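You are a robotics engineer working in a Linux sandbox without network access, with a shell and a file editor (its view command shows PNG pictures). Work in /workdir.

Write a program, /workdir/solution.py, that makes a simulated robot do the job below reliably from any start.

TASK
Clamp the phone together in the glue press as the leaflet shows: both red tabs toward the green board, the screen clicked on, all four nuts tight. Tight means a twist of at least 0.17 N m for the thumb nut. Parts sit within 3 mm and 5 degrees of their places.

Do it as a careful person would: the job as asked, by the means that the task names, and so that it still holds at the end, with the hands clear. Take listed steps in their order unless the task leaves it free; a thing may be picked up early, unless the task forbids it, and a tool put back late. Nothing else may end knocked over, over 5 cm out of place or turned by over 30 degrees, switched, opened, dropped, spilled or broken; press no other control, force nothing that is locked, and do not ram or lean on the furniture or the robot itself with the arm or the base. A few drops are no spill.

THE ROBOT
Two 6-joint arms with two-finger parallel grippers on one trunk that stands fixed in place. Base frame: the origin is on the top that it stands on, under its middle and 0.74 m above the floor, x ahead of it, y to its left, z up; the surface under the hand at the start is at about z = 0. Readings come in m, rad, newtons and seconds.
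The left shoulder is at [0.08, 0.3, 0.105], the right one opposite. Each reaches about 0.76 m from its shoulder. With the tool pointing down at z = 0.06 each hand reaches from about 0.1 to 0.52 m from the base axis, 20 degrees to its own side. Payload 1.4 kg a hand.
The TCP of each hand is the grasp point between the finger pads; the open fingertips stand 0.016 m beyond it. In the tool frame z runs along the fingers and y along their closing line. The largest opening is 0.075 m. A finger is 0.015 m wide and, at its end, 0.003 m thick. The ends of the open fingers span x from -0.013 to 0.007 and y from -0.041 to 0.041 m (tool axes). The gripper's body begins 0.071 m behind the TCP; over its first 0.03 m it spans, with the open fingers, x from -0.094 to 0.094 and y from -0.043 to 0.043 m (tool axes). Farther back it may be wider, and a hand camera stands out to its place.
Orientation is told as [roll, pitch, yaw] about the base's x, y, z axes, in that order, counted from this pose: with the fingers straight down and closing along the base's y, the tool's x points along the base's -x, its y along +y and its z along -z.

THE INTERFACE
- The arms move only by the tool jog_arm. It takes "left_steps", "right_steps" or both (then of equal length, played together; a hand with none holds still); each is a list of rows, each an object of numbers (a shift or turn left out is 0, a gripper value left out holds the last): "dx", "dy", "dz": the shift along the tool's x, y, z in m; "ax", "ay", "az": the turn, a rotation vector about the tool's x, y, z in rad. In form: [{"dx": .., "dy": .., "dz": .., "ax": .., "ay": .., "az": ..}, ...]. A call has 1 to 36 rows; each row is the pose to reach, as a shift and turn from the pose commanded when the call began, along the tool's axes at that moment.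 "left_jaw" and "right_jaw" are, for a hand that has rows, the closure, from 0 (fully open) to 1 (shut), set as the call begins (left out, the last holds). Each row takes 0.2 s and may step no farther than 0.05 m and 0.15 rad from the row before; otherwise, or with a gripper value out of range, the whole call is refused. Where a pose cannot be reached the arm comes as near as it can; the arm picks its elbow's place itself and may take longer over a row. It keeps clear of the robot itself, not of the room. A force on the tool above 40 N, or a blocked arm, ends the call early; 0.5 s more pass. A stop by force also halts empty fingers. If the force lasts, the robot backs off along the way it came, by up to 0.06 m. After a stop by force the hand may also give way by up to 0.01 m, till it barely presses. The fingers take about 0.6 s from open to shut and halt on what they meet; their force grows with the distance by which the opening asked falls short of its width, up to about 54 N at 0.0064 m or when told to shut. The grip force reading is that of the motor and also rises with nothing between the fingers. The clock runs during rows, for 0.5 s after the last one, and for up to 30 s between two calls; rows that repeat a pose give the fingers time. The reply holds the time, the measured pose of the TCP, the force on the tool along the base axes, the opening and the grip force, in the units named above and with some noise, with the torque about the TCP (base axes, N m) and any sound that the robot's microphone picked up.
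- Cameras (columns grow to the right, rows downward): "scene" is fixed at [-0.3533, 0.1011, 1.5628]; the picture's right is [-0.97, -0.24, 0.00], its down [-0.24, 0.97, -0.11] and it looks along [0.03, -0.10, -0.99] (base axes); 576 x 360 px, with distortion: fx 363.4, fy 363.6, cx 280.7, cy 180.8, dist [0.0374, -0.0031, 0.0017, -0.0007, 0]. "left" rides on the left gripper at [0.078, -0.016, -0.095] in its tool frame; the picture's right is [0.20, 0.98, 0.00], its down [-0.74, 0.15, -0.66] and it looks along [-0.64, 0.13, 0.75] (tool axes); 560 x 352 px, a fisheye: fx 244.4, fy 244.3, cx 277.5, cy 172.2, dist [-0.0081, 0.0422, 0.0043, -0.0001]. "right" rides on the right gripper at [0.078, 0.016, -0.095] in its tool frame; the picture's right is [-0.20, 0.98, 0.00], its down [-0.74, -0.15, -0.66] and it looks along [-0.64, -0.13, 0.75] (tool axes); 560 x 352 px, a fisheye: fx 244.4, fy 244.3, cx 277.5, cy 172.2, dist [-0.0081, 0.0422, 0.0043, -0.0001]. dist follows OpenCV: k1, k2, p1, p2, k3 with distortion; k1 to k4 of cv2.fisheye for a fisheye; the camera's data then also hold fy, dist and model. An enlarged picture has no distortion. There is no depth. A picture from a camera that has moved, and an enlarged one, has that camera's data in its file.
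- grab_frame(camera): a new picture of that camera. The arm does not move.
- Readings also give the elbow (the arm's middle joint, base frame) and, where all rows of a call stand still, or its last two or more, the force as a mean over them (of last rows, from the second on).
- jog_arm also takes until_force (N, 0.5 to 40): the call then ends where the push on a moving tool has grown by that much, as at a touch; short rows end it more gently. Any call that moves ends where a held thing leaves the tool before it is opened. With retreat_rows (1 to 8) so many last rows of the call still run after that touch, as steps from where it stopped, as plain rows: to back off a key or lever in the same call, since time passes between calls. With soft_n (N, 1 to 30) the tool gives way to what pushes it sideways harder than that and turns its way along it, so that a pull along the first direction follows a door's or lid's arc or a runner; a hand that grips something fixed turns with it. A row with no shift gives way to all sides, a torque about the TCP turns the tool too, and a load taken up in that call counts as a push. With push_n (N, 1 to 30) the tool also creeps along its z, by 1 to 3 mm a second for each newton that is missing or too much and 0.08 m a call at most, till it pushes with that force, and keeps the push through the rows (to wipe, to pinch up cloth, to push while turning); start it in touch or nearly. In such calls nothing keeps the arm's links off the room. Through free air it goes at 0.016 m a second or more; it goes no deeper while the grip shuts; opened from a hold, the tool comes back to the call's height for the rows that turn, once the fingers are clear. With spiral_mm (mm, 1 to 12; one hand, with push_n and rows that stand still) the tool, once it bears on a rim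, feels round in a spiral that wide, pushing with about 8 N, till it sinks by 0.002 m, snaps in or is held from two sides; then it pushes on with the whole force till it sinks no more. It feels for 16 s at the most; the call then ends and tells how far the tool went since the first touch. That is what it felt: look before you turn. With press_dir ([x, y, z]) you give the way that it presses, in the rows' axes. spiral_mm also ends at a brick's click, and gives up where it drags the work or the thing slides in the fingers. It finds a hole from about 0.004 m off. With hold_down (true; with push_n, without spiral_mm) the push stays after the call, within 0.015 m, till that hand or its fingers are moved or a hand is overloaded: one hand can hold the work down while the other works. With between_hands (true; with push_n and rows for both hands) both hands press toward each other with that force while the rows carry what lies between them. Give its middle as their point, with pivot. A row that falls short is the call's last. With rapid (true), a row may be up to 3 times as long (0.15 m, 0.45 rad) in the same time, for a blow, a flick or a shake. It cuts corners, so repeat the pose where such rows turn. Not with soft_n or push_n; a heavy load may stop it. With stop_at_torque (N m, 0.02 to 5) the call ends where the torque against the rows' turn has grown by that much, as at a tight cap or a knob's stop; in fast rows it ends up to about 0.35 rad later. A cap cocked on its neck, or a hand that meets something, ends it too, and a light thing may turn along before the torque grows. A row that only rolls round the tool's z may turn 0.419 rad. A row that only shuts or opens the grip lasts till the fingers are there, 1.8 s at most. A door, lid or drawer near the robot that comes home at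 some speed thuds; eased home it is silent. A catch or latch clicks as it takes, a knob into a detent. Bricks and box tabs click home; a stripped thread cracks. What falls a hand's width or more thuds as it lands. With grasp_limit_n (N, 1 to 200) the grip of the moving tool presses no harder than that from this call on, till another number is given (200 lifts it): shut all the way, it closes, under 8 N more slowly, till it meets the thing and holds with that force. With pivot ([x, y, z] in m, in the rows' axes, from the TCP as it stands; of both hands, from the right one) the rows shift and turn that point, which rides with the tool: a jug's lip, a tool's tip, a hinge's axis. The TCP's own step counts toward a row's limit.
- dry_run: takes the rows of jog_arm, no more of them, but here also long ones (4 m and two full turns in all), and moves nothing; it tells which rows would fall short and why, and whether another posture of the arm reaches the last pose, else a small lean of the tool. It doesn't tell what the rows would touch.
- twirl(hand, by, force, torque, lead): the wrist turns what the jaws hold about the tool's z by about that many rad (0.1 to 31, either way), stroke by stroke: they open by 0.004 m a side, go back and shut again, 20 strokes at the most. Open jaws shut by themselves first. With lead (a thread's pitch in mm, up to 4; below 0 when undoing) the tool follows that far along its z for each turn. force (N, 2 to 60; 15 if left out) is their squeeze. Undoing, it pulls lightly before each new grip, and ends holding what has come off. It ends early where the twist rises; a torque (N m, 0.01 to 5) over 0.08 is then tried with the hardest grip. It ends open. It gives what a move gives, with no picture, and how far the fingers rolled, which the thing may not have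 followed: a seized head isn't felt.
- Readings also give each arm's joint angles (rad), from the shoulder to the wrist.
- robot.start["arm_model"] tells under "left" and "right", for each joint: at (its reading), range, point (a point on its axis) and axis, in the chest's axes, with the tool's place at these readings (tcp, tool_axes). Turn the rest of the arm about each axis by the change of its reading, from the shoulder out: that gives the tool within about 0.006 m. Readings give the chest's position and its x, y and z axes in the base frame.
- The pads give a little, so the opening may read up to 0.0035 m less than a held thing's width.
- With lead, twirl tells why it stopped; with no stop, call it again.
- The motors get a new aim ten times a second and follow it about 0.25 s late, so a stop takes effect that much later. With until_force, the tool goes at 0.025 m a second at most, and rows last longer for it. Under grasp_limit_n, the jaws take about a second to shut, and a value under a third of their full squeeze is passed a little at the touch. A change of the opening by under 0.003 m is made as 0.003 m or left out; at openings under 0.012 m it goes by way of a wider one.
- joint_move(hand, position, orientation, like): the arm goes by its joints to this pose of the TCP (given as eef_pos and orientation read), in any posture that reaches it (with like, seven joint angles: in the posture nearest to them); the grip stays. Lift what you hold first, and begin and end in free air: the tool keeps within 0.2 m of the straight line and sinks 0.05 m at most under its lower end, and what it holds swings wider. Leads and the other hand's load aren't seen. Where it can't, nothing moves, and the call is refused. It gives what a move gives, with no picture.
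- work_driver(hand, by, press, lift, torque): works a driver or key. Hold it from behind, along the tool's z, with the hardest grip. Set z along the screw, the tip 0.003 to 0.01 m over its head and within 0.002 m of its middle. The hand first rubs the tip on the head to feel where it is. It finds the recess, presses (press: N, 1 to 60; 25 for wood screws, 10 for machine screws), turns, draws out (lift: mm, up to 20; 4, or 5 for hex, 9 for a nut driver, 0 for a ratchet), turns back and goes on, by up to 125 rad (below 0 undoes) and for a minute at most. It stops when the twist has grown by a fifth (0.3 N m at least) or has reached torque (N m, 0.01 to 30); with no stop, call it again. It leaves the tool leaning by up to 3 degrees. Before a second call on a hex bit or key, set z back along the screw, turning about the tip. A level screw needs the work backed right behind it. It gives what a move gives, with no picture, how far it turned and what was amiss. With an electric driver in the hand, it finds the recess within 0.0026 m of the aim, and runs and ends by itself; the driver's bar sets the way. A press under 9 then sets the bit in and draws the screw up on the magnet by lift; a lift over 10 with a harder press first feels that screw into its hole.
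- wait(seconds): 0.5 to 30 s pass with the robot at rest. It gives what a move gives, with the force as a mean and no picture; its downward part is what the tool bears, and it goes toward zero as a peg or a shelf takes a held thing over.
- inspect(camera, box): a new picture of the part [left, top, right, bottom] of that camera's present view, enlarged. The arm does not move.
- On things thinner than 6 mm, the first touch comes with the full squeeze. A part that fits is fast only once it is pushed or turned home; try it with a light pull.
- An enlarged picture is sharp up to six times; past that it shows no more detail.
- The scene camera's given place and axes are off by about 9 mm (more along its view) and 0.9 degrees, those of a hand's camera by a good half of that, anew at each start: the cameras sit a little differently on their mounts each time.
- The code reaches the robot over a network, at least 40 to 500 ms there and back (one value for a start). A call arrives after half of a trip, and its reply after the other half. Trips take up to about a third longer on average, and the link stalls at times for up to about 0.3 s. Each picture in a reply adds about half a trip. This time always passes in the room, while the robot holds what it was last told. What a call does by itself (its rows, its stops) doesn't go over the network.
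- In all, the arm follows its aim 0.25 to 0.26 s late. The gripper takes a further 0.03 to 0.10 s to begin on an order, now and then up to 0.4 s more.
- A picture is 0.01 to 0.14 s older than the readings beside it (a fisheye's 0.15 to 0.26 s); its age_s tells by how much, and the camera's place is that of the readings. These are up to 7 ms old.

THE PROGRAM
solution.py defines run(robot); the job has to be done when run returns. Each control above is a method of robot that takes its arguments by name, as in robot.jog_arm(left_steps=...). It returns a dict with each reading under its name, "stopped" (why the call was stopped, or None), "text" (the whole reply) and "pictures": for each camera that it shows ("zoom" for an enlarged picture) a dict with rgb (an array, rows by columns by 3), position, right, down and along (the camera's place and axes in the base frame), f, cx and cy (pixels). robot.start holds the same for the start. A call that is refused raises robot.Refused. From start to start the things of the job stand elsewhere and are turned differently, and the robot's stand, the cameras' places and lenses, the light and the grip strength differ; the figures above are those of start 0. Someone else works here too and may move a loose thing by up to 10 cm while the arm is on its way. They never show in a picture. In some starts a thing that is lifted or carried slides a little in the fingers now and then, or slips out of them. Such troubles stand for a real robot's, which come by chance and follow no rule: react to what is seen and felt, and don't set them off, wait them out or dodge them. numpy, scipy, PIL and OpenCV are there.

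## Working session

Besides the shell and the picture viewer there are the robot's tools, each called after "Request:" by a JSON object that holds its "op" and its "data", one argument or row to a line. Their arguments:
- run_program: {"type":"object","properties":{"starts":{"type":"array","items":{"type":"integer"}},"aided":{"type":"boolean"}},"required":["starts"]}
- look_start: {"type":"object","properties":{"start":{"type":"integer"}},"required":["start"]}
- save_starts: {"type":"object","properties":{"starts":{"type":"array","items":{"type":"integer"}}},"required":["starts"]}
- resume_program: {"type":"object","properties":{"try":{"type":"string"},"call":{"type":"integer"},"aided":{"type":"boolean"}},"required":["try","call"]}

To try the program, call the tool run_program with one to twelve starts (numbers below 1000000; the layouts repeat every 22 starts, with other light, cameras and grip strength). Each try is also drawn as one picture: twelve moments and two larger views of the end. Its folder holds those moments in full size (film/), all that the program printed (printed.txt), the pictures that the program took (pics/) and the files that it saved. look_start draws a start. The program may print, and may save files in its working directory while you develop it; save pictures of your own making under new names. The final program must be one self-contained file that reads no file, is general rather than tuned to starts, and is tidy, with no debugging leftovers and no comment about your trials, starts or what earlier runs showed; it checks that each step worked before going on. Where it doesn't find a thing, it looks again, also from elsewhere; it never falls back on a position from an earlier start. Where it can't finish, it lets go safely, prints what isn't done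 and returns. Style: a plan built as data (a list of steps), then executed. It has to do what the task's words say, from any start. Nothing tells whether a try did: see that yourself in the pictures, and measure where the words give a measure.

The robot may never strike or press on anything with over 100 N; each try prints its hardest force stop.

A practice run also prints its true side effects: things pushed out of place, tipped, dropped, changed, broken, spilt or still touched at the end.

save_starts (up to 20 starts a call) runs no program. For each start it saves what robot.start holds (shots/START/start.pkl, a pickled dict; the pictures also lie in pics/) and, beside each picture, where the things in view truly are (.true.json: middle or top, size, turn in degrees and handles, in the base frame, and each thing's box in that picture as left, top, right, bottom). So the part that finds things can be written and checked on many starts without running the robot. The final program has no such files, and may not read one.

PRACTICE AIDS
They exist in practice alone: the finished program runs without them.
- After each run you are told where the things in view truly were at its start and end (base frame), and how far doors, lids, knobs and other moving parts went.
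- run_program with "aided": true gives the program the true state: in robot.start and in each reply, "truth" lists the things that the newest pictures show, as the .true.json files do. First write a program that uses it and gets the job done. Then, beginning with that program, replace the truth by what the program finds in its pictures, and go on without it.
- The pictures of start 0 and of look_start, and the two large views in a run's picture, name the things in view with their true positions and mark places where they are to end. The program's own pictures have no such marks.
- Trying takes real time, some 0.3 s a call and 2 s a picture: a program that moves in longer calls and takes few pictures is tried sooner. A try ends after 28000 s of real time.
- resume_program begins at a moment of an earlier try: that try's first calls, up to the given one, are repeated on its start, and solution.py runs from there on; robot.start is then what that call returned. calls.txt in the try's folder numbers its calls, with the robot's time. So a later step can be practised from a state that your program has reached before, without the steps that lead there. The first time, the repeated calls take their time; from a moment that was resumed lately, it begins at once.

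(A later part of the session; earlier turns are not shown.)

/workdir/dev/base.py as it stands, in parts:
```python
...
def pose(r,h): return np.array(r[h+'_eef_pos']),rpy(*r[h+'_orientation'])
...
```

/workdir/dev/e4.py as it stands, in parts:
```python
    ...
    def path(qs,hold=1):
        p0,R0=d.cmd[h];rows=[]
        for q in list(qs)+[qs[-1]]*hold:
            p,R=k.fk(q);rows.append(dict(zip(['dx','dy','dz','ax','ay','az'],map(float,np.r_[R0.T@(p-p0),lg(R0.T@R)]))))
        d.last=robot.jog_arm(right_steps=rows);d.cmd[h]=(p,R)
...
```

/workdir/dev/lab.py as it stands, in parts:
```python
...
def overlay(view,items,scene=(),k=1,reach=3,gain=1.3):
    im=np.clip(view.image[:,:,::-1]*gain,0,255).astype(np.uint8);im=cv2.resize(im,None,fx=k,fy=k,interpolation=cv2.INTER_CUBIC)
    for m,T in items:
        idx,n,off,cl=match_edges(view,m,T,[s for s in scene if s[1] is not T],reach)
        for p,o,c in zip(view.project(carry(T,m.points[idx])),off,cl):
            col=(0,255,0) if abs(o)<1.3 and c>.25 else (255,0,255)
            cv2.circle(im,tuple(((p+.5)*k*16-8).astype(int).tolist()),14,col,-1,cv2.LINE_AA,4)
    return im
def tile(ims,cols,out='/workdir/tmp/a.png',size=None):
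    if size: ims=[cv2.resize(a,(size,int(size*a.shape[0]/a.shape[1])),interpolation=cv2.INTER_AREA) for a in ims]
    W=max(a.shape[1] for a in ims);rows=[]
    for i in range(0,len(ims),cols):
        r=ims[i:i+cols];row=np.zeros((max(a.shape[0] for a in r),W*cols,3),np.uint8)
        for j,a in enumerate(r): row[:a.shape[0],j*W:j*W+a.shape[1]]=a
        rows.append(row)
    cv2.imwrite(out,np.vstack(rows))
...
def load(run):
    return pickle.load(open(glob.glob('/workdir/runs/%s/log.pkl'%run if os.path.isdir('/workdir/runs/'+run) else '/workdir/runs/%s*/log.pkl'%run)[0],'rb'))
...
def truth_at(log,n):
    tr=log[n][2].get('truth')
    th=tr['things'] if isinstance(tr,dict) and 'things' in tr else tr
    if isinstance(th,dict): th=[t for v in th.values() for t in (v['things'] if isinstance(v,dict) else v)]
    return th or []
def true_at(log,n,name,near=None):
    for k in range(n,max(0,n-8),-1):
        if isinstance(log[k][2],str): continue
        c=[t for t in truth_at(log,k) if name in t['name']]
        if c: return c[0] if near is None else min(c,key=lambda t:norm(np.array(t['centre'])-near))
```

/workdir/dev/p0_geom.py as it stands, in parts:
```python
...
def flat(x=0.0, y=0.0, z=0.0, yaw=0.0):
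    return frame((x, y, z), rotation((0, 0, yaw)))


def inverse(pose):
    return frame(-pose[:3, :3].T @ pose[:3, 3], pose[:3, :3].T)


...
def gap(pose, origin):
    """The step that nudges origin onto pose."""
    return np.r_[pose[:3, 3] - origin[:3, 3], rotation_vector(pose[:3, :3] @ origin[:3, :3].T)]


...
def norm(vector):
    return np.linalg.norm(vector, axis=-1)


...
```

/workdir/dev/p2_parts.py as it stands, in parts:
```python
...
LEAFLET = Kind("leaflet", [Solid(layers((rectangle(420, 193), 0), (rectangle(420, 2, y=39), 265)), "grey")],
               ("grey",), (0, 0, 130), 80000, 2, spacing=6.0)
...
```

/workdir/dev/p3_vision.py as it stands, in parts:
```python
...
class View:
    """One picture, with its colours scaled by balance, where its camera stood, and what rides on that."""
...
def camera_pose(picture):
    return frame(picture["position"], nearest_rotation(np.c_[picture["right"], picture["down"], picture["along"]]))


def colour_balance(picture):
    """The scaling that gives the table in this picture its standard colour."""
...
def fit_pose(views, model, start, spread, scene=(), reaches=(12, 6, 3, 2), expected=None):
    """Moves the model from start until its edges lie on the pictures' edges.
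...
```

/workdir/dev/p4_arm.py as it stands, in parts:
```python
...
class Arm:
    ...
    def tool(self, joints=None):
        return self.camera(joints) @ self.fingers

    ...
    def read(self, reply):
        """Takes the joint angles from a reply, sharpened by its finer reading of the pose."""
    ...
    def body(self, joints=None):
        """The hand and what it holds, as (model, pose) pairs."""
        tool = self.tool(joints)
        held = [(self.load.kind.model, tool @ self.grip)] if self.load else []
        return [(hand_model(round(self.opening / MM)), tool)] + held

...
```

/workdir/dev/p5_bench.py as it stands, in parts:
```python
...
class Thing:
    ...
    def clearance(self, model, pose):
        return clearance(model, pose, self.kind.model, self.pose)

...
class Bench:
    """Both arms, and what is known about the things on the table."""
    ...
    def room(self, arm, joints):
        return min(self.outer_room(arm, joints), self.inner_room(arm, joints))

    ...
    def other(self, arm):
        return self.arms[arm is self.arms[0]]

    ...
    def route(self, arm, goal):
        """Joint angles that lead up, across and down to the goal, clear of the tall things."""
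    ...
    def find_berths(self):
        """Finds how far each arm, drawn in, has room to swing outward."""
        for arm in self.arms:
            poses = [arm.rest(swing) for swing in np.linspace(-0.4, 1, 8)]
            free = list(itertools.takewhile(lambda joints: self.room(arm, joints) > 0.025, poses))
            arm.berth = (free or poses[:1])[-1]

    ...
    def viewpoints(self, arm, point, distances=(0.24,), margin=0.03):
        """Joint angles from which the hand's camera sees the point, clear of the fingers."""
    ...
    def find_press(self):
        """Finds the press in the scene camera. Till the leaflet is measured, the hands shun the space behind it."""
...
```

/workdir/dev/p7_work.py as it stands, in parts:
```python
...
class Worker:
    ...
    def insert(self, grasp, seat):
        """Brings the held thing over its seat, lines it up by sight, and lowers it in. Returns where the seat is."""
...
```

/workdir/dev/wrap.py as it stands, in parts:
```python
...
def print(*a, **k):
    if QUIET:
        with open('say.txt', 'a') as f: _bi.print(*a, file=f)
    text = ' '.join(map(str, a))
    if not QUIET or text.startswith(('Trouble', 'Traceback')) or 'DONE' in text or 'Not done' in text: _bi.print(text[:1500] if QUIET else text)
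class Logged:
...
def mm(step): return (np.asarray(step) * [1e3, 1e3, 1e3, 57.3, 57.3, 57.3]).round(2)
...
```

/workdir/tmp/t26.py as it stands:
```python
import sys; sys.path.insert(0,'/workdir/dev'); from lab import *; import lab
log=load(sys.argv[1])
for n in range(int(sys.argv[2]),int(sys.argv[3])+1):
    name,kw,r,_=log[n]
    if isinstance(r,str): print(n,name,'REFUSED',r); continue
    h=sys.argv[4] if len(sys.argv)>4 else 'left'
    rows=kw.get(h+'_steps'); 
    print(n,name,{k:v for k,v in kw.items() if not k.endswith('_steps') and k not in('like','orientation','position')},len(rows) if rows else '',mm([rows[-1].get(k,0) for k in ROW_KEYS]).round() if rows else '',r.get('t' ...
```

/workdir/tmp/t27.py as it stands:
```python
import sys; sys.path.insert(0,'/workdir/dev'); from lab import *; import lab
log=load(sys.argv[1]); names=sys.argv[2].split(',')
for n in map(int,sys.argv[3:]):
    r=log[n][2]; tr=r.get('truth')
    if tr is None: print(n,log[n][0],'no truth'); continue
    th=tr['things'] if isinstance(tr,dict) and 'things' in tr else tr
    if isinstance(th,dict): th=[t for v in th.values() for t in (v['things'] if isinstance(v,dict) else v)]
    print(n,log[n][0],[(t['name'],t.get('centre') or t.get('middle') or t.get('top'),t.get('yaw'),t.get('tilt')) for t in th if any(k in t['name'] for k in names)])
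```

View /workdir/tmp/a.png

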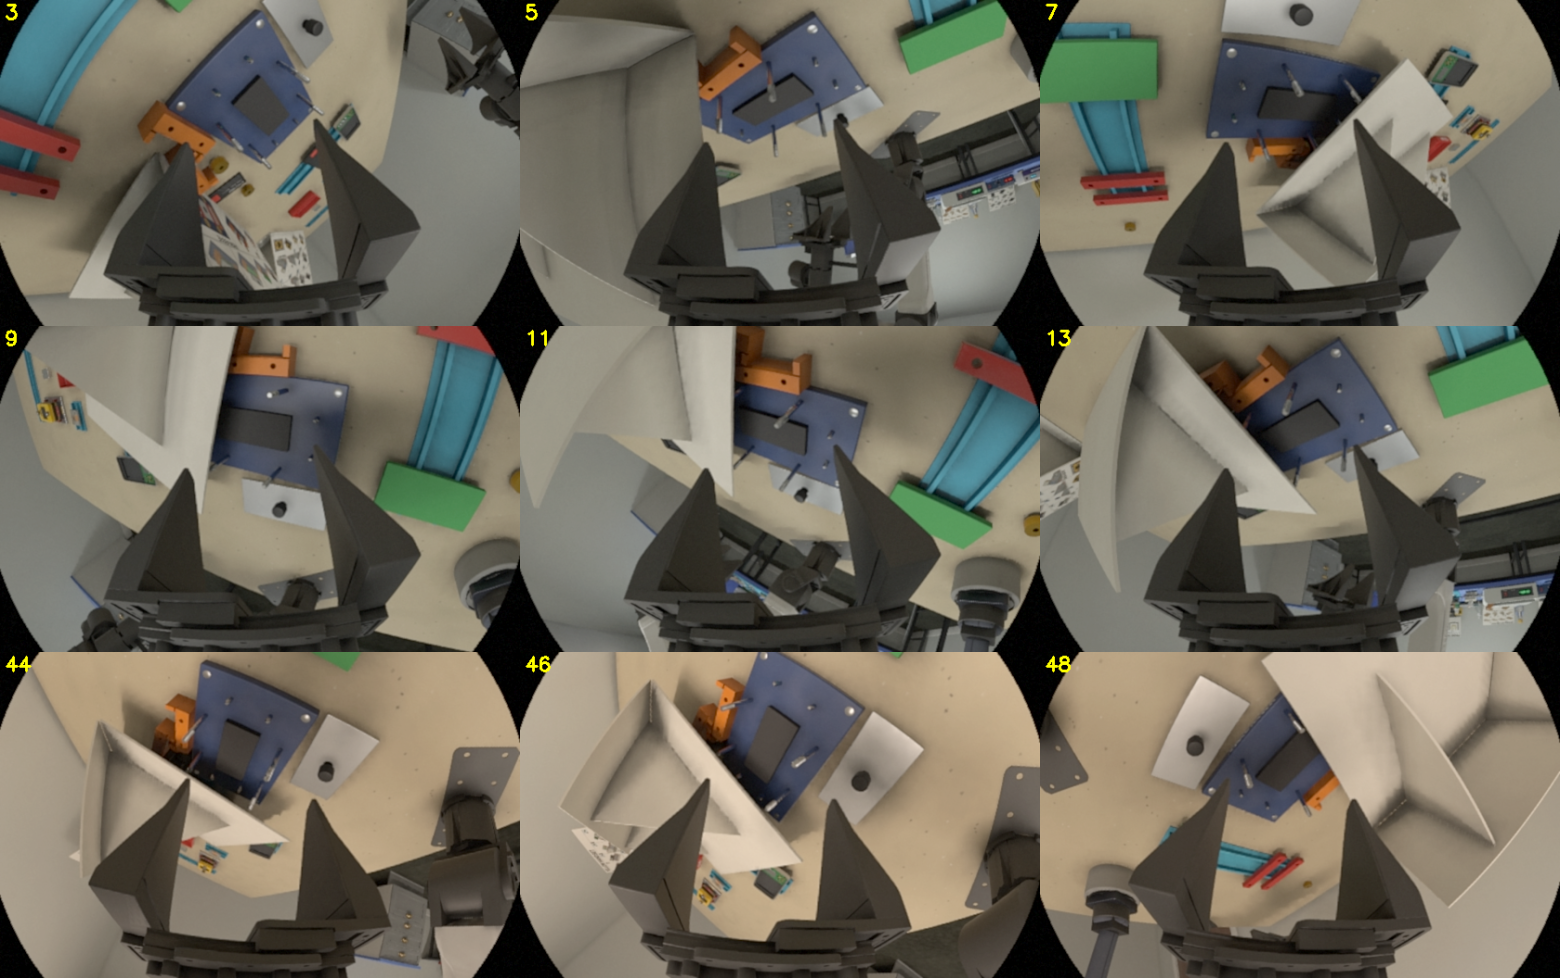

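View /workdir/runs/024_start29/film.png

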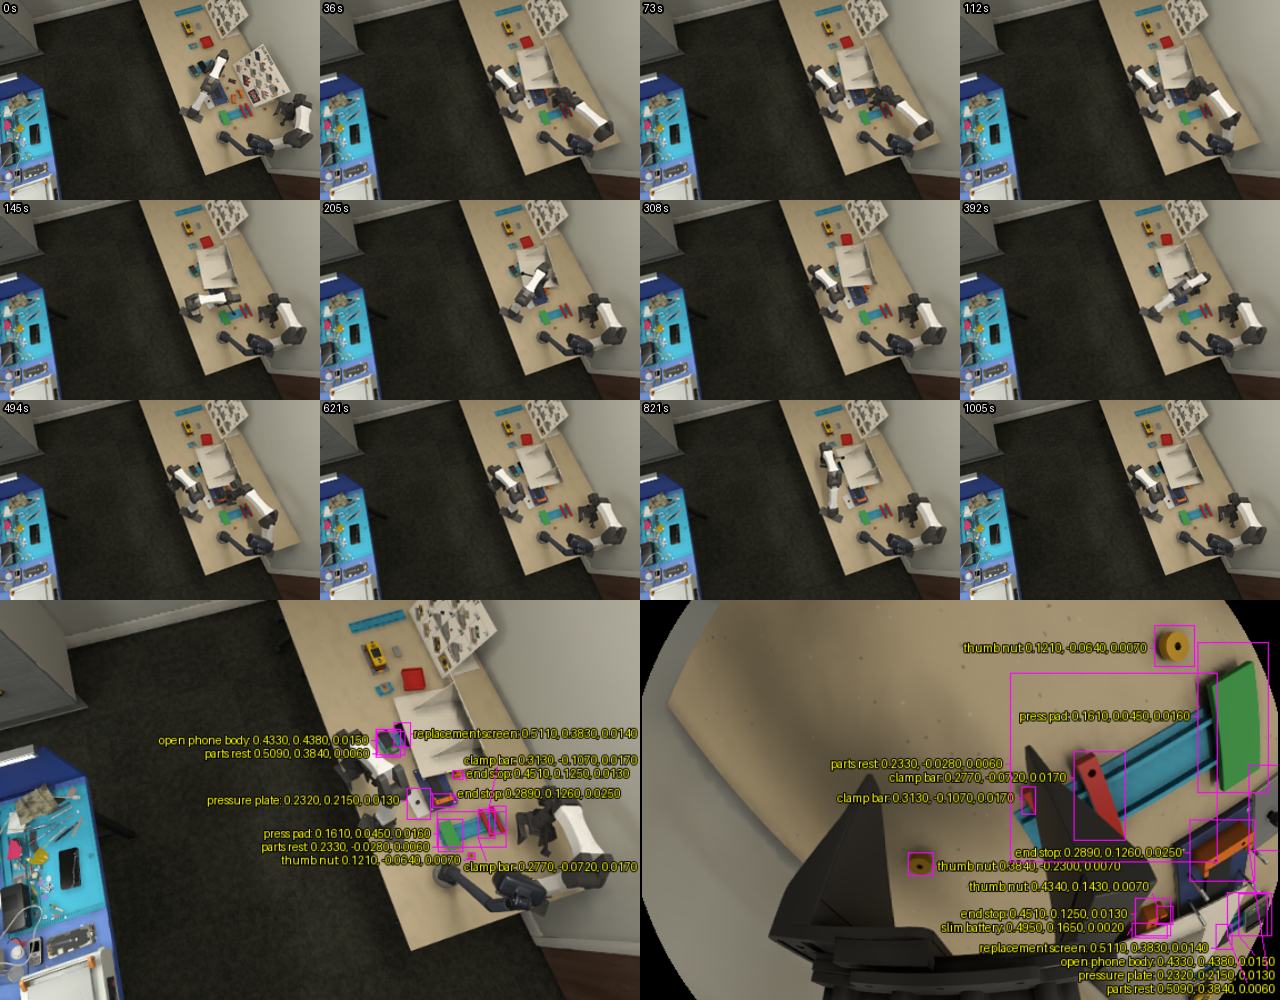

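```bash
cd /workdir; head -12 runs/024_start29/calls.txt | cut -c1-300; python tmp/t26.py 024_start29 0 6 right | cut -c1-250 | head -70; python tmp/t27.py 024_start29 leaflet 0 3 5 7; cat dev/p4_arm.py
```

```text
1 4.5 s jog_arm
2 7.8 s jog_arm
3 7.9 s grab_frame
4 12.4 s jog_arm
5 12.6 s grab_frame
6 18.2 s jog_arm
7 18.4 s grab_frame
8 28.9 s jog_arm
9 29.1 s grab_frame
10 35.5 s jog_arm
11 35.6 s grab_frame
12 42.8 s jog_arm
0 start {}   0.0 [0.3087, -0.2967, 0.1302] [0.007, -0.007, -0.007] 0.0751 [-0.9, 0.2, -0.6] None
1 jog_arm {'left_jaw': 0.0}   4.5 [0.3088, -0.2966, 0.1302] [0.007, -0.007, -0.007] 0.0751 [-0.7, -0.2, -1.0] None
2 jog_arm {} 13 [ 35. 374.  10. -38.  -7. -22.] 7.8 [0.2788, 0.0663, 0.119] [0.588, -0.235, 0.29] 0.0751 [0.7, -6.3, -0.9] None
3 grab_frame {'camera': 'right'}   None None None None None None
4 jog_arm {} 16 [-73. -35. -11.  -4.  19. -80.] 12.4 [0.3589, 0.0662, 0.1294] [0.051, -0.47, 1.847] 0.0751 [-1.2, -1.4, -0.4] None
5 grab_frame {'camera': 'right'}   None None None None None None
6 jog_arm {} 22 [-103.   80.   51.   39.  -13.  110.] 18.2 [0.2454, 0.1505, 0.1349] [0.267, -0.307, -0.26] 0.0751 [-1.1, -3.3, -1.3] None
0 start [('leaflet', [0.573, -0.064, 0.133], -135.0, 0)]
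3 grab_frame [('leaflet', [0.568, 0.11, 0.16], -154.0, 25)]
5 grab_frame [('leaflet', [0.595, 0.191, 0.159], -158.0, 47)]
7 grab_frame [('leaflet', [0.544, 0.276, 0.052], -148.0, 120)]
# ---------------------------------------------------------------- one arm

JOINTS = [0, 1, 3, 4, 5, 6]
FRICTION = np.array([0.002, 0.0045, 0.003, 0.007, 0.01, 0.008])
SHAKE = np.array([0.008, 0.012, 0.012, 0.026, 0.03, 0.03])
# Joint offsets, joint gains, the arm's base and the camera's mount.
ERROR_SPREAD = np.r_[[0.03] * 6, [0.01] * 6, 0.03, 0.03, 0.001, 0.002, 0.002, 0.015, 0.006, 0.006, 0.009, [0.012] * 3]
SIGHTING_NOISE = np.diag(np.square([0.0005] * 3 + [0.003] * 3))
WIDEST, TOUCH, STIFFNESS = 0.075, 14.0, 2000.0
ROW_KEYS = ("dx", "dy", "dz", "ax", "ay", "az")


class Arm:
    """An arm's kinematics, the errors of its readings, and its plain moves.

    Joint angles are always readings. chain gives the pose that is read with them; camera and tool
    give the true poses, as far as the errors are known.
    """

    def __init__(self, robot, hand, sounds):
        start, model = robot.start, robot.start["arm_model"][hand]
        chest = np.array(start["chest position"])
        self.robot, self.hand, self.side = robot, hand, 1 if hand == "left" else -1
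        self.points, self.axes = np.array(model["point"])[JOINTS] + chest, unit(np.array(model["axis"])[JOINTS])
        self.home = np.array(model["at"])[JOINTS]
        self.lowest, self.highest = (np.array(model["range"])[JOINTS] + [0.04, -0.04]).T
        self.lowest[2] = 0.6
        self.tcp = frame(model["tcp"] + chest, nearest_rotation(np.array(model["tool_axes"]).T))
        self.sounds, self.drag = sounds, [0.06]
        self.read(start)
        self.command = self.chain(self.joints)[0]
        self.mount = inverse(self.command) @ camera_pose(start["pictures"][hand])
        self.fingers = inverse(self.mount)
        self.balance = colour_balance(start["pictures"][hand])
        self.sightings, self.first_views = [], []
        self.berth, self.parked = self.rest(0.5), False
        self.load, self.grip, self.first_grip = None, None, None
        self.spread = ERROR_SPREAD.copy()
        self.set_errors(np.zeros(len(ERROR_SPREAD)))

    # Kinematics

    def skeleton(self, joints):
        """The pose that is read at these joint angles, and the places and axes of the joints."""
        turned, shift, points, axes = np.eye(3), np.zeros(3), np.zeros((6, 3)), np.zeros((6, 3))
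        for k, change in enumerate(joints - self.home):
            points[k], axes[k] = turned @ self.points[k] + shift, turned @ self.axes[k]
            turned = turned @ rotation(self.axes[k] * change)
            shift = points[k] - turned @ self.points[k]
        return frame(shift, turned) @ self.tcp, points, axes

    def chain(self, joints):
        """The pose that is read at these joint angles, and its slope by each of them."""
        pose, points, axes = self.skeleton(joints)
        (a, b, c), (x, y, z) = axes.T, (pose[:3, 3] - points).T
        return pose, np.array([b * z - c * y, c * x - a * z, a * y - b * x, a, b, c])

    def set_errors(self, errors):
        self.errors = errors
        self.base, self.true_mount = nudged(np.eye(4), errors[12:18]), self.mount @ nudged(np.eye(4), errors[18:])

    def flange(self, joints):
        pose, slopes = self.chain(joints + self.errors[:6] + self.errors[6:12] * (joints - self.home))
        return self.base @ pose, slopes

    def camera(self, joints=None):
        return self.flange(self.joints if joints is None else joints)[0] @ self.true_mount

    def tool(self, joints=None):
        return self.camera(joints) @ self.fingers

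    def rest(self, swing):
        """The joint angles of the arm drawn in, and swung outward by that angle."""
        return np.array([swing * self.side * self.axes[0, 2], 0.1, 1.85, 1.45, np.pi / 2, 0])

    def idle(self):
        """The joint angles at which it stands while the other arm works."""
        return self.joints if self.parked else self.berth

    def spare(self, joints):
        """How far the joints are from the ends of their ranges."""
        return np.minimum(joints - self.lowest, self.highest - joints).min()

    def azimuth(self, point):
        return np.arctan2(*(point - self.points[0])[1::-1])

    def nearest(self, goal, seed=None):
        """The joint angles that bring the tool as near to the pose as their ranges allow."""
        if seed is None:
            azimuth = self.azimuth(goal[:3, 3] - 0.044 * goal[:3, 0])
            roll = wrapped(yaw_of(goal[:3, :3] @ DOWN) - azimuth)
            seed = np.array([azimuth * self.axes[0, 2], 0.5, 1.4, 1.2, np.pi / 2, roll * self.axes[5, 2]])
        joints, to_tool = np.clip(seed, self.lowest, self.highest), self.true_mount @ self.fingers
        for _ in range(16):
            flange, slopes = self.flange(joints)
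            miss, slopes = gap(goal, flange @ to_tool) * LEVER, slopes * LEVER[:, None]
            for _ in range(3):
                step = np.linalg.solve(slopes.T @ slopes + 1e-6 * np.eye(6), slopes.T @ miss)
                held = (joints <= self.lowest) & (step < -1e-9) | (joints >= self.highest) & (step > 1e-9)
                if not held.any():
                    break
                slopes[:, held] = 0
            joints = np.clip(joints + step / max(1, np.abs(step).max() / 0.4), self.lowest, self.highest)
            if np.abs(step).max() < 2e-4:
                break
        return joints

    def solve(self, goal, seed=None):
        """The joint angles for a true pose of the tool, or None where it is out of reach."""
        joints = self.nearest(goal, seed)
        return joints if norm(gap(goal, self.tool(joints)) * LEVER) < 0.15 * MM else None

    def learn(self, seen, information, press):
        """Refines the errors from a fit of the press, made with the camera where it is believed to be."""
        weight = np.linalg.inv(4 * np.linalg.inv(information + np.eye(6)) + SIGHTING_NOISE)
        self.sightings.append((self.joints, inverse(self.camera()) @ seen, weight))
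        self.relearn(press)

    def relearn(self, press):
        for _ in range(3):
            normal, pull = np.diag(self.spread ** -2.0), -self.errors / self.spread ** 2
            for joints, relative, weight in self.sightings:
                flange, slopes = self.flange(joints)
                camera = flange @ self.true_mount
                seen = camera @ relative
                slopes = moving_with(seen[:3, 3], flange) @ slopes
                slopes = np.hstack([slopes, slopes * (joints - self.home), moving_with(seen[:3, 3], self.base),
                                    moving_with(seen[:3, 3], camera) @ np.kron(np.eye(2), camera[:3, :3])])
                miss = gap(press, seen)
                weight = weight / max(1, miss @ weight @ miss / 20)
                normal, pull = normal + slopes.T @ weight @ slopes, pull + slopes.T @ weight @ miss
            self.set_errors(self.errors + np.linalg.solve(normal, pull))

    # Readings and pictures

    def read(self, reply):
        """Takes the joint angles from a reply, sharpened by its finer reading of the pose."""
        self.reply, self.opening = reply, reply[self.hand + "_gripper_width"]
        self.listen(reply)
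        joints = np.array(reply[self.hand + "_joint angles"])[JOINTS]
        axes = Rotation.from_euler("xyz", reply[self.hand + "_orientation"]).as_matrix() @ DOWN
        pose, slopes = self.chain(joints)
        trust = np.array([8, 8, 8, 0.7, 0.7, 0.7])
        miss, slopes = gap(frame(reply[self.hand + "_eef_pos"], axes), pose) * trust, slopes * trust[:, None]
        self.joints = joints + np.linalg.solve(slopes.T @ slopes + np.eye(6), slopes.T @ miss)

    def listen(self, reply):
        self.sounds += re.findall("snap|pop|crack", str(reply.get("heard")))
        return reply

    def twist(self):
        """The torque against a clockwise turn of the upright hand, with the wrist's own drag in it."""
        return self.reply[self.hand + "_ft_torque"][2]

    def holds(self):
        return -5 * MM < self.opening - self.load.kind.span(self.grip) < 4 * MM

    def look(self, points=None):
        """A picture from this hand: all that it sees, or enlarged around the points."""
        riders = [(hand_model(round(self.opening / MM)), self.fingers)]
        if points is None:
            picture = self.listen(self.robot.grab_frame(camera=self.hand))["pictures"][self.hand]
            return View(picture, self.camera(), self.balance, riders)
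        whole = View(self.robot.start["pictures"][self.hand], self.camera())
        local = carry(inverse(whole.pose), points)
        plane = np.clip(local[:, :2] / np.maximum(local[:, 2:], 1e-3), -1.0, 1.0)
        middle, half = (plane.max(0) + plane.min(0)) / 2, max(0.3, np.ptp(plane, axis=0).max() / 2 * 1.06)
        low, high = whole.pixels(middle + np.array([[-half, 0], [half, 0]]))
        row = np.clip((low[1] + high[1]) / 2, 8, whole.size[1] - 8)
        box = np.clip([low[0], row - 8, high[0], row + 8], 0, np.tile(whole.size, 2))
        reply = self.listen(self.robot.inspect(camera=self.hand, box=[int(round(edge)) for edge in box]))
        return View(reply["pictures"]["zoom"], self.camera(), self.balance, riders)

    def find_fingers(self, views):
        """Fits the open fingertips, which stand still in the pictures while the background changes."""
        tips = hand_model(round(self.opening / MM), tips_only=True)
        bright = np.percentile([view.image for view in views], 85, axis=0)
        camera = frame(self.true_mount[:3, 3], self.mount[:3, :3])
        still = View({**self.robot.start["pictures"][self.hand], "rgb": bright}, camera)
        spread = [8 * MM] * 3 + [0.006] * 3
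        fits = [fit_pose([still], tips, frame(np.multiply(shift, 8 * MM)), spread, (), (12, 8, 5, 3, 2), np.eye(4))
                for shift in itertools.product((0, 1, -1), repeat=3)]
        best = max(fits, key=lambda fit: fit.count)
        if best.support < 0.6:
            raise Trouble(f"the {self.hand} camera does not show its fingers")
        self.fingers = inverse(camera) @ best.pose
        sharp = self.look(carry(self.tool(), tips.corners))
        sharp.pose, sharp.riders = camera, ()
        self.fingers = inverse(camera) @ fit_pose([still, sharp], tips, best.pose, spread, (), (5, 3, 2), np.eye(4)).pose
        self.mount = frame(inverse(self.fingers)[:3, 3], self.mount[:3, :3])
        self.spread[18:21], self.errors[18:21] = MM, 0

    def body(self, joints=None):
        """The hand and what it holds, as (model, pose) pairs."""
        tool = self.tool(joints)
        held = [(self.load.kind.model, tool @ self.grip)] if self.load else []
        return [(hand_model(round(self.opening / MM)), tool)] + held

    # Moves

    def steps(self, poses):
        """The rows that command these poses, as a call's argument."""
        steps = [gap(inverse(self.command) @ pose, np.eye(4)).round(7) for pose in poses]
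        return {self.hand + "_steps": [dict(zip(ROW_KEYS, map(float, step))) for step in steps]}

    def would_follow(self, path):
        """Whether the robot, which keeps clear of itself, says that it would follow these joint angles."""
        with contextlib.suppress(self.robot.Refused):
            return "fall short" not in self.robot.dry_run(**self.steps([self.chain(joints)[0] for joints in path]))["text"]
        return True

    def jog(self, poses, **options):
        """Commands each of these poses for a row. Returns whether no stop ended that."""
        self.read(self.robot.jog_arm(**self.steps(poses), **options))
        self.command, stopped = poses[-1], self.reply["stopped"]
        if stopped or "out of reach" in self.reply["text"]:
            say('  STOP', self.reply[self.hand + '_contact_force'], self.reply[self.hand + '_ft_torque'], self.opening)
            self.relax()
        return not stopped

    def play(self, path, **options):
        """Commands each of these joint angles for a row. Returns whether no stop ended that."""
        poses = [self.chain(joints)[0] for joints in path]
        rows = []
        for before, pose in zip([self.command] + poses, poses):
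            step = gap(pose, before)
            count = int(max(norm(step[:3]) / 0.047, norm(step[3:]) / 0.145) / (3 if "rapid" in options else 1)) + 1
            rows += [nudged(before, step * (k + 1) / count) for k in range(count)]
        for first in range(0, len(rows), 36):
            free = self.jog(rows[first:first + 36], **options)
            if self.load and not self.holds():
                raise Trouble(f"the {self.load.kind.name} is not in the fingers")
            if not free:
                return False
        return True

    def relax(self):
        """Commands the pose in which the arm stands. That ends any push, and makes the command known again."""
        self.command = self.chain(self.joints)[0]
        with contextlib.suppress(self.robot.Refused):
            self.read(self.robot.joint_move(hand=self.hand, position=self.reply[self.hand + "_eef_pos"],
                                            orientation=self.reply[self.hand + "_orientation"],
                                            like=self.reply[self.hand + "_joint angles"]))

    def push(self, force):
        """Presses straight down with that force for a while."""
        down = self.tool()[:3, :3].T @ (0, 0, -1)
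        self.jog([self.command] * 14, push_n=force, press_dir=down.tolist())
        say('  push', force, self.reply[self.hand + '_contact_force'])
        self.relax()

    def jaw(self, opening, **options):
        return {self.hand + "_jaw": float(np.clip(1 - opening / WIDEST, 0, 1)), **options}

    def lead(self, goal, start=None):
        """The command that brings each joint from start to the goal in spite of its friction."""
        return goal + FRICTION * np.clip((goal - (self.joints if start is None else start)) / 0.002, -1, 1)

    def trace(self, path, rest=3, **options):
        """Goes from the first of these joint angles through the others, and rests some rows at the last."""
        commands = [self.lead(b, a) for a, b in zip(path, path[1:])]
        return self.play(commands + commands[-1:] * rest, **options)

    def feel_round(self, goal, radius=3.5 * MM):
        """Circles about joint angles that lie a little deeper than the hand can go, so that its load finds its guides."""
        shares = np.linspace(0.2, 1, 31)
        shifts = [flat(yaw=8 * np.pi * share)[:3, 0] * share * radius for share in shares]
        self.trace([self.joints, goal, *(self.nearest(frame(shift) @ self.tool(goal), goal) for shift in shifts), goal])

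    def glide(self, goal, stride=3 * MM, **options):
        """Goes slowly and straight to these joint angles. Returns the tool's remaining gap to them."""
        count = int(norm(gap(self.tool(goal), self.tool()) * LEVER) / stride) + 1
        end = self.lead(goal)
        self.play([end + (self.joints - goal) * (count - k - 1) / count for k in range(count)] + [end] * 2, **options)
        return gap(self.tool(goal), self.tool())

    def reach(self, goal, stride=3 * MM, tolerance=2 * MM):
        """Glides until it touches something. The joints' friction can feel like that, so it goes on while it gains."""
        miss = gap(self.tool(goal), self.tool())
        for _ in range(3):
            before, miss = norm(miss[:3]), self.glide(goal, stride, until_force=TOUCH)
            if norm(miss[:3]) < tolerance or norm(miss[:3]) > before - MM:
                break
        return miss

    def get_down(self, tool, kind):
        """Lowers the open fingers beside a thing of that kind, to this pose of the tool."""
        miss = self.reach(self.nearest(tool, self.joints), 4 * MM)
        say('  down', mm(miss), self.reply[self.hand + '_contact_force'])
        if miss[2] < -3 * MM or norm(miss[:2]) > 5 * MM:
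            raise Trouble(f"the fingers did not get down beside the {kind.name}")

    def rise(self, height):
        self.glide(self.nearest(raised(self.tool(), height), self.joints), 5 * MM)

    def shift_jaws(self, opening, **options):
        """Opens or shuts the fingers while the arm holds its command."""
        self.jog([self.command] * 2, **self.jaw(opening, **options))

    def settle(self, goal, shake=SHAKE, tolerance=0.6 * MM, tries=3):
        """Comes to rest at these joint angles, with a dying shake that frees the joints' friction."""
        swings = [goal + shake * size * (-1) ** k for k, size in enumerate(np.linspace(1, 0.28, 6))]
        for _ in range(tries):
            if not self.play([joints for joints in swings for _ in range(2)] + [goal] * 3):
                raise Trouble("the hand met something")
            miss = gap(self.chain(goal)[0], self.chain(self.joints)[0])
            size = norm(miss * LEVER)
            self.command = nudged(self.command, -miss * 0.3)
            if size < tolerance:
                return
```

View /workdir/runs/024_start29/pics/000_scene.png

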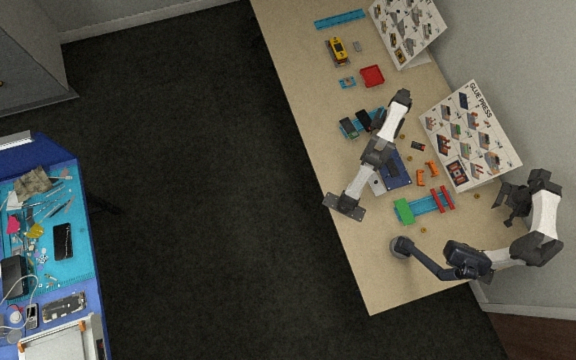

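```bash
cd /workdir; cat dev/wrap.py dev/full.py; cat > tmp/t61.py <<'E'
import sys; sys.path.insert(0,'/workdir/dev'); from lab import *; import lab
run=sys.argv[1]
log=load(run); R=Logged(None,log,None); lab.ROBOT=R
b=Bench(R); b.find_press(); print('press',mm(gap(b.press.pose,np.eye(4))),'leaflet',mm(gap(b.leaflet.pose,np.eye(4))))
t=true_at(log,0,'leaflet'); print(t); tp=true_at(log,0,'glue press') or true_at(log,0,'press base'); print(tp)
L=flat(*t['centre'][:2],0,np.radians(t['yaw']))
b.find_berths()
arm=sorted(b.arms,key=lambda arm: arm.side*b.press.pose[1,3])[0]; print(arm.hand)
b.other(arm).parked=False
choices=list(b.viewpoints(arm,b.press.pose[:3,3],(0.22,0.28),0.07)); goal=min(choices,key=lambda j:norm(j-arm.joints))
for j in [arm.joints]+b.route(arm,goal):
    print(mm(gap(arm.tool(j),np.eye(4)))[:3].round(), 'room %.0f'%(b.room(arm,j)*1e3),'believed %.0f true %.0f'%tuple(1e3*min(clearance(*p,LEAFLET.model,P) for p in arm.body(j)) for P in (b.leaflet.pose,L)))
E
python tmp/t61.py 024_start29; grep -h -m1 "press 0" runs/02[34]_*/say.txt
```

```text
# ================= development wrapper (not part of the solution)
import pickle as _pk, time as _tm, os as _os, zlib as _zl, traceback as _tb
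np.set_printoptions(precision=4, suppress=True, linewidth=170)
def _pack(r):
    r = dict(r)
    if r.get('pictures'):
        r['pictures'] = {k: {**p, 'rgb': cv2.imencode('.png', p['rgb'])[1]} for k, p in r['pictures'].items()}
    return r
def _unpack(r):
    r = dict(r)
    if r.get('pictures'):
        r['pictures'] = {k: {**p, 'rgb': cv2.imdecode(p['rgb'], 1)} for k, p in r['pictures'].items()}
    return r
class EndOfLog(BaseException): pass
import builtins as _bi
QUIET = False
def print(*a, **k):
    if QUIET:
        with open('say.txt', 'a') as f: _bi.print(*a, file=f)
    text = ' '.join(map(str, a))
    if not QUIET or text.startswith(('Trouble', 'Traceback')) or 'DONE' in text or 'Not done' in text: _bi.print(text[:1500] if QUIET else text)
class Logged:
    def __init__(s, robot, old=None, upto=None):
        s.real, s.old, s.upto, s.log, s.t0 = robot, old, upto, [], _tm.time()
        s.start = _unpack(old[0][2]) if old else robot.start
        s.Refused = getattr(robot, 'Refused', ValueError)
        s.log.append(('start', {}, _pack(s.start), 0)); s.t = 0; s.last = s.start
    def __getattr__(s, name):
        def call(**kw):
            n = len(s.log)
            if s.old and n < len(s.old) and (s.upto is None or n <= s.upto):
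                if s.old[n][0] != name: print('REPLAY DIVERGES at', n, name, s.old[n][0]); raise EndOfLog()
                s.log.append(s.old[n]); r = s.old[n][2]
                if isinstance(r, str): raise s.Refused(r)
                r = _unpack(r)
            elif s.real is None: raise EndOfLog()
            else:
                try: r = getattr(s.real, name)(**kw)
                except s.Refused as e:
                    s.log.append((name, kw, str(e), _tm.time() - s.t0)); print('#%d REFUSED' % n, e); raise
                s.log.append((name, kw, _pack(r), _tm.time() - s.t0))
            s.t = r.get('t', s.t)
            if 't' in r: s.last = r
            odd = [l for l in r.get('text', '').split('\n') if l and not l.startswith(('t:', 'left_', 'right_', 'chest', 'left joints', 'right joints', 'every row')) and 'stops so far' not in l]
            if (odd or r.get('stopped')) and name not in ('inspect', 'grab_frame', 'dry_run'): print('#%d' % n, name, ' | '.join(odd)[:260].replace('; the commanded pose', '\t').split('\t')[0], r.get('heard') or '')
            return r
        return call
    def save(s): _pk.dump(s.log, open('log.pkl', 'wb'))
def say(*a):
    print('[#%d t=%.0f r=%.0f]' % (len(ROBOT.log) - 1, ROBOT.t, _tm.time() - ROBOT.t0), *a)
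def mm(step): return (np.asarray(step) * [1e3, 1e3, 1e3, 57.3, 57.3, 57.3]).round(2)
def logged_run(robot, job, old=None, upto=None):
    global ROBOT, QUIET
    ROBOT = Logged(robot, old, upto); QUIET = robot is not None and not old
    try: job(ROBOT)
    except EndOfLog: print('end of log')
    except Exception: print(_tb.format_exc())
    finally:
        say('end')
        if robot is not None: ROBOT.save()
import io as _io
def _names(): return {id(v): k for k, v in globals().items() if isinstance(v, (Kind, Model, Logged)) or isinstance(v, type) and v.__module__ == Kind.__module__ and k == v.__name__ and k[0] != '_' and not hasattr(__import__('builtins'), k)}
def dump_state(state, path):
    names = _names()
    class P(_pk.Pickler):
        def persistent_id(s, o): return 'Worker.' + o.__name__ if type(o).__name__ == 'function' else names.get(id(o))
    with open(path, 'wb') as f: P(f).dump(state)
def load_state(path):
    class U(_pk.Unpickler):
        def persistent_load(s, k): return eval(k)
    return U(open(path, 'rb')).load()
def checkpoint(state):
    dump_state(state, 'ck_%03d.pkl' % (len(ROBOT.log) - 1))
def resumed_run(robot, job, run, n):
    """job(robot, state) from the checkpoint after call n of an earlier try"""
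    global ROBOT, QUIET
    import glob; QUIET = robot is not None
    d = glob.glob('/workdir/runs/%s*/' % run)[0]; old = _pk.load(open(d + 'log.pkl', 'rb'))
    ROBOT = Logged(robot, old, n if robot is not None else None); ROBOT.log = old[:n + 1]
    ROBOT.last = next(_unpack(e[2]) for e in ROBOT.log[::-1] if not isinstance(e[2], str) and 't' in e[2]); ROBOT.t = ROBOT.last['t']
    try: job(ROBOT, load_state(d + 'ck_%03d.pkl' % n))
    except EndOfLog: print('end of log')
    except Exception: print(_tb.format_exc())
    finally:
        say('end')
        if robot is not None: ROBOT.save()
def job(robot, state=None):
    global W
    worker, plan = state or (Worker(robot), make_plan()); W = worker
    while plan:
        name, method, *arguments = plan[0]
        say('=====', name, 'cpu %.0f' % _tm.process_time())
        if not attempt(robot, getattr(Worker, method.__name__), worker, *arguments, tries=8, mend=worker.recover):
            break
        plan.pop(0); checkpoint((worker, plan)); ROBOT.save() if ROBOT.real else None
    attempt(robot, worker.withdraw, tries=2, mend=worker.recover)
    say("Not done: " + "; ".join(step[0] for step in plan[:2]) if plan else "DONE", 'cpu %.0f' % _tm.process_time())
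def run(robot): logged_run(robot, job)
press [ 311.98  178.96    0.      0.      0.   -140.19] leaflet [ 529.73  -82.16    0.      0.      0.   -140.19]
None
None
[#3 t=7 r=12]   press 0.93 637 [-29.88   2.52  18.76  -2.85   0.4    1.16]
[#3 t=7 r=8]   press 0.93 661 [-28.72 -19.19  10.83  -1.82   0.91  -1.45]
[#3 t=7 r=10]   press 0.91 639 [14.32 51.96  2.1   2.29  2.97 -0.47]
[#3 t=7 r=10]   press 0.92 643 [ -6.8  -12.77   7.4   -1.14   2.18  -1.95]
[#3 t=7 r=10]   press 0.94 634 [-51.54   7.59   5.99   0.39   2.41   2.85]
[#3 t=8 r=10]   press 0.93 658 [-1.18 -9.93 15.09  1.3   1.18  1.54]
[#3 t=7 r=9]   press 0.9 640 [-7.07 -3.16 -2.09  0.01  1.64 -1.27]
[#3 t=7 r=8]   press 0.86 596 [-40.46   5.1    7.05  -1.23   4.14   6.73]
[#3 t=8 r=10]   press 0.92 668 [ 13.89 -14.31   5.93  -0.79   1.28   1.93]
[#3 t=7 r=9]   press 0.91 664 [12.54  1.46 -9.63  1.53 -0.14  2.57]
[#3 t=7 r=8]   press 0.92 646 [-15.2    7.16  -6.16  -2.02   1.8    1.35]
[#3 t=8 r=11]   press 0.91 647 [15.8  -8.41 -0.06 -0.04  3.2  -1.47]
[#3 t=7 r=12]   press 0.89 617 [-40.66   4.93   6.85  -1.3    3.96   6.74]
[#3 t=8 r=12]   press 0.92 664 [ 8.36  4.75 10.15 -0.73 -0.37 -1.67]
[#3 t=8 r=12]   press 0.9 588 [ 27.79 -46.1    1.17  -1.29   1.46  -2.17]
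[#3 t=8 r=11]   press 0.84 597 [0.16 2.53 3.74 0.35 1.14 1.21]
[#3 t=8 r=11]   press 0.91 621 [-25.69 -29.62   8.55   2.26  -1.41   4.27]
[#3 t=8 r=11]   press 0.89 634 [ 17.12 -16.2   -4.24  -0.64   2.82   6.02]
[#3 t=8 r=11]   press 0.91 634 [-13.49   5.71   0.84   0.88   2.22   0.63]
[#3 t=7 r=12]   press 0.94 651 [-30.49  -1.88  -3.39  -0.17   2.46  -1.87]
[#3 t=8 r=9]   press 0.93 508 [ -0.63 -23.98   9.33   0.64   2.16   5.64]
[#3 t=8 r=11]   press 0.9 579 [12.16  2.92  0.39  0.7  -0.17  1.31]
[#3 t=8 r=11]   press 0.91 649 [  4.84 -17.06   2.23   0.42   0.81   1.1 ]
[#3 t=8 r=12]   press 0.93 661 [-11.08 -20.44  14.26  -2.19   0.56  -0.38]Traceback (most recent call last):
  File "/workdir/tmp/t61.py", line 6, in <module>
    L=flat(*t['centre'][:2],0,np.radians(t['yaw']))
            ~^^^^^^^^^^
TypeError: 'NoneType' object is not subscriptable
```

```bash
cd /workdir; cat tmp/t27.py; python - <<'E'
import re
s=open('tmp/t61.py').read()
s=s.replace("t=true_at(log,0,'leaflet'); print(t); tp=true_at(log,0,'glue press') or true_at(log,0,'press base'); print(tp)","t=[x for x in truth_at(log,0) if 'leaflet' in x['name']][0]; print(t)")
open('tmp/t61.py','w').write(s)
E
python tmp/t61.py 024_start29
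```

```text
import sys; sys.path.insert(0,'/workdir/dev'); from lab import *; import lab
log=load(sys.argv[1]); names=sys.argv[2].split(',')
for n in map(int,sys.argv[3:]):
    r=log[n][2]; tr=r.get('truth')
    if tr is None: print(n,log[n][0],'no truth'); continue
    th=tr['things'] if isinstance(tr,dict) and 'things' in tr else tr
    if isinstance(th,dict): th=[t for v in th.values() for t in (v['things'] if isinstance(v,dict) else v)]
    print(n,log[n][0],[(t['name'],t.get('centre') or t.get('middle') or t.get('top'),t.get('yaw'),t.get('tilt')) for t in th if any(k in t['name'] for k in names)])
press [ 311.98  178.96    0.      0.      0.   -140.19] leaflet [ 529.73  -82.16    0.      0.      0.   -140.19]
{'name': 'leaflet', 'centre': [0.573, -0.064, 0.133], 'size': [0.42, 0.193, 0.265], 'yaw': -135.0, 'tilt': 0, 'foot_top_z': [0.0, 0.265]}
right
[ 309. -297.  130.] room -34 believed -17 true 15
[ 325. -265.  125.] room -25 believed -25 true 4
[ 338. -231.  120.] room -25 believed -25 true -1
[ 347. -195.  117.] room -26 believed -26 true -8
[ 352. -156.  115.] room -35 believed -35 true -15
[ 352. -117.  114.] room -30 believed -30 true -4
[347. -77. 114.] room -2 believed -2 true 22
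[337. -37. 114.] room 28 believed 28 true 50
[322.   2. 116.] room 61 believed 61 true 80
[302.  39. 119.] room 80 believed 80 true 80
[278.  75. 122.] room 80 believed 80 true 80
```

```bash
cd /workdir; ls shots; grep -h "] leaflet" runs/02[34]_*/say.txt | awk '{$1="";$2="";$3="";print}' | head -50; cat > tmp/t62.py <<'E'
import sys; sys.path.insert(0,'/workdir/dev'); from lab import *; import lab
lab.say=lambda *a:None
for d in sorted(glob.glob('runs/02[234]_*')):
    run=d[5:]; log=load(run); R=Logged(None,log,None); lab.ROBOT=R
    st=R.start; pickle.dump((st,truth_at(log,0)),open('tmp/st_%s.pkl'%run,'wb'))
E
python tmp/t62.py; ls tmp/st_* | wc -l
```

```text
0
1
10
11
12
13
14
15
16
17
18
19
2
22
25
3
4
44
5
6
7
8
9
   leaflet 389 0.63 [ 12.59 346.57 2.41 -0.11 -0.24 -1.25]
   leaflet 848 0.67 [ 12.52 345.33 2.06 -0.76 -0.21 -1.17]
   leaflet 410 0.71 [ -5.01 349.6 2.95 -0.06 -0.1 1.02]
   leaflet 784 0.68 [ -4.63 348.16 3.81 -0.34 -0.16 0.91]
   leaflet 298 0.61 [ 5.51 348.38 2.12 -0.18 -0.22 0.16]
   leaflet 729 0.73 [ 5.1 345.77 2.49 -1.06 0.11 0.66]
   leaflet 432 0.68 [ -0.77 350.18 2.91 -0.22 -0.12 -0.45]
   leaflet 775 0.65 [ -0.7 349.88 2.74 -0.45 -0.11 -0.45]
   leaflet 482 0.75 [ 31.31 335.91 3.87 -0.29 0.09 2.44]
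   leaflet 964 0.72 [ 31.67 336.07 2.75 -1.03 -0.04 2.24]
   leaflet 462 0.68 [ -9.44 330.1 3.24 -0.22 0.06 -1.76]
   leaflet 825 0.64 [ -9.54 329.83 2.3 -0.78 0.16 -1.7 ]
   leaflet 399 0.76 [ -0.5 349.78 3.67 -0.33 0.1 -0.2 ]
   leaflet 766 0.73 [ -0.37 349.34 3.35 -0.82 0.05 -0.17]
   leaflet 394 0.65 [-56.23 318.27 2.5 -0.17 0.01 1.01]
   leaflet 847 0.68 [-58.44 317.13 2.56 -0.72 -0.12 0.66]
   leaflet 288 0.6 [ 0.18 350.82 2.28 -0.16 0.01 0.75]
   leaflet 689 0.67 [ 0.21 350.35 2.7 -0.46 -0.15 0.11]
   leaflet 434 0.61 [ 68.47 340.65 0.97 -0.56 -0.09 1.41]
   leaflet 788 0.65 [ 68.69 339.55 1.2 -1.12 0.06 1.41]
   leaflet 216 0.56 [ 0.13 350.27 4.64 -0.11 0.08 0.21]
   leaflet 732 0.67 [ 0.05 351.07 2.21 -1.08 0.34 0.79]
   leaflet 143 0.8 [ -2.33 344.36 0.65 -0.1 0.34 1.75]
   leaflet 656 0.69 [ -0.7 337.84 2.75 -1.02 -0.16 -0.02]
   leaflet 429 0.76 [-57.92 316.98 3.44 -0.21 0.05 0.97]
   leaflet 883 0.73 [-58.06 317.12 2.95 -0.63 0.07 0.79]
   leaflet 335 0.7 [ 10.76 333.98 4.13 -0.12 -0.04 -1.25]
   leaflet 917 0.8 [ 11.15 334.91 1.86 -1.07 -0.15 -1.64]
   leaflet 323 0.71 [ -5.15 346.88 4.57 -0.12 0. 1.57]
   leaflet 677 0.64 [ -3.49 349.79 3.36 -0.23 0.07 0.89]
   leaflet 348 0.61 [-13.77 343.19 4.27 -0.19 -0.02 1.25]
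   leaflet 765 0.62 [-12.47 344.71 2.41 -0.73 -0.14 0.83]
   leaflet 400 0.77 [ -9.12 345.03 2.53 -0.47 -0.02 -1.93]
   leaflet 794 0.79 [ -9.37 344.91 1.67 -1.06 0.25 -1.61]
   leaflet 75 0.32 [-91.24 291.08 1.22 0.01 0. 6.28]
   leaflet 170 0.18 [-47.27 351.42 -1.99 0.02 -0.04 2.63]
   leaflet 365 0.76 [ -0.85 348.77 3.88 -0.09 0.18 0.83]
   leaflet 784 0.7 [ -0.35 350.06 2.15 -0.9 0. 0.16]
   leaflet 373 0.61 [ 0.34 348.12 4.16 -0.27 -0.14 -0.66]
   leaflet 761 0.65 [ 0.45 350.43 2.38 -0.95 -0.31 0.01]
   leaflet 478 0.74 [ 30.63 335.93 4.37 -0.15 0.01 2.48]
   leaflet 822 0.69 [ 30.99 336.72 3.1 -0.46 -0.15 2.17]
   leaflet 420 0.79 [ 0.18 350.99 3.63 -0.18 -0.05 -0.64]
   leaflet 855 0.79 [ -0.2 350.83 2.71 -0.89 -0.03 -0.25]
   leaflet 448 0.73 [ -9.26 328.94 2.79 -0.3 -0.12 -2.35]
   leaflet 855 0.72 [ -9.53 329.09 1.3 -1.42 -0.06 -2.11]
   leaflet 366 0.65 [ 12.49 348.12 2.65 -0.06 -0.27 -1.4 ]
   leaflet 832 0.67 [ 13.76 345.53 3.48 -0.39 0.02 -1.04]
32
```

```bash
cd /workdir; cat > tmp/t63.py <<'E'
import sys; sys.path.insert(0,'/workdir/dev'); from lab import *; import lab
lab.say=lambda *a:None
class R: pass
ims=[]
seen=set()
for f in sorted(glob.glob('tmp/st_*.pkl'))[::-1]:
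    s=int(f.split('start')[1][:-4])
    if s in seen: continue
    seen.add(s)
    st,tr=pickle.load(open(f,'rb')); r=R(); r.start=st
    b=Bench(r)
    try: b.find_press()
    except Exception as e: print(f,'no press',e); continue
    t=[x for x in tr if 'leaflet' in x['name']]; t=min(t,key=lambda t:norm(np.array(t['centre'])-b.leaflet.pose[:3,3])); L=flat(*t['centre'][:2],0,np.radians(t['yaw']))
    pic=st['pictures']['scene']; v=View(pic,camera_pose(pic),colour_balance(pic))
    spread=[0.04,0.04,0.01,0.003,0.003,0.06]
    fits=[fit_pose([v],LEAFLET.model,b.leaflet.pose@flat(x,y),spread,(),(8,6,4,3,2)) for x in (-.08,-.04,0,.04,.08) for y in (-.05,-.025,0,.025)]
    best=max(fits,key=lambda f:f.count)
    e=lambda P:mm(gap(inverse(L)@P,np.eye(4)))[[0,1,5]].round()
    print(s,'guess',e(b.leaflet.pose),'fit',e(best.pose),round(best.support,2),best.count)
    if len(ims)<6: ims.append(overlay(v,[(LEAFLET.model,best.pose)],k=2))
tile(ims,2,size=800)
E
python tmp/t63.py
```

```text
Traceback (most recent call last):
  File "/workdir/tmp/t63.py", line 14, in <module>
    t=[x for x in tr if 'leaflet' in x['name']]; t=min(t,key=lambda t:norm(np.array(t['centre'])-b.leaflet.pose[:3,3])); L=flat(*t['centre'][:2],0,np.radians(t['yaw']))
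                                                   ~~~^^^^^^^^^^^^^^^^^^^^^^^^^^^^^^^^^^^^^^^^^^^^^^^^^^^^^^^^^^^^^^^^^
ValueError: min() iterable argument is empty
```

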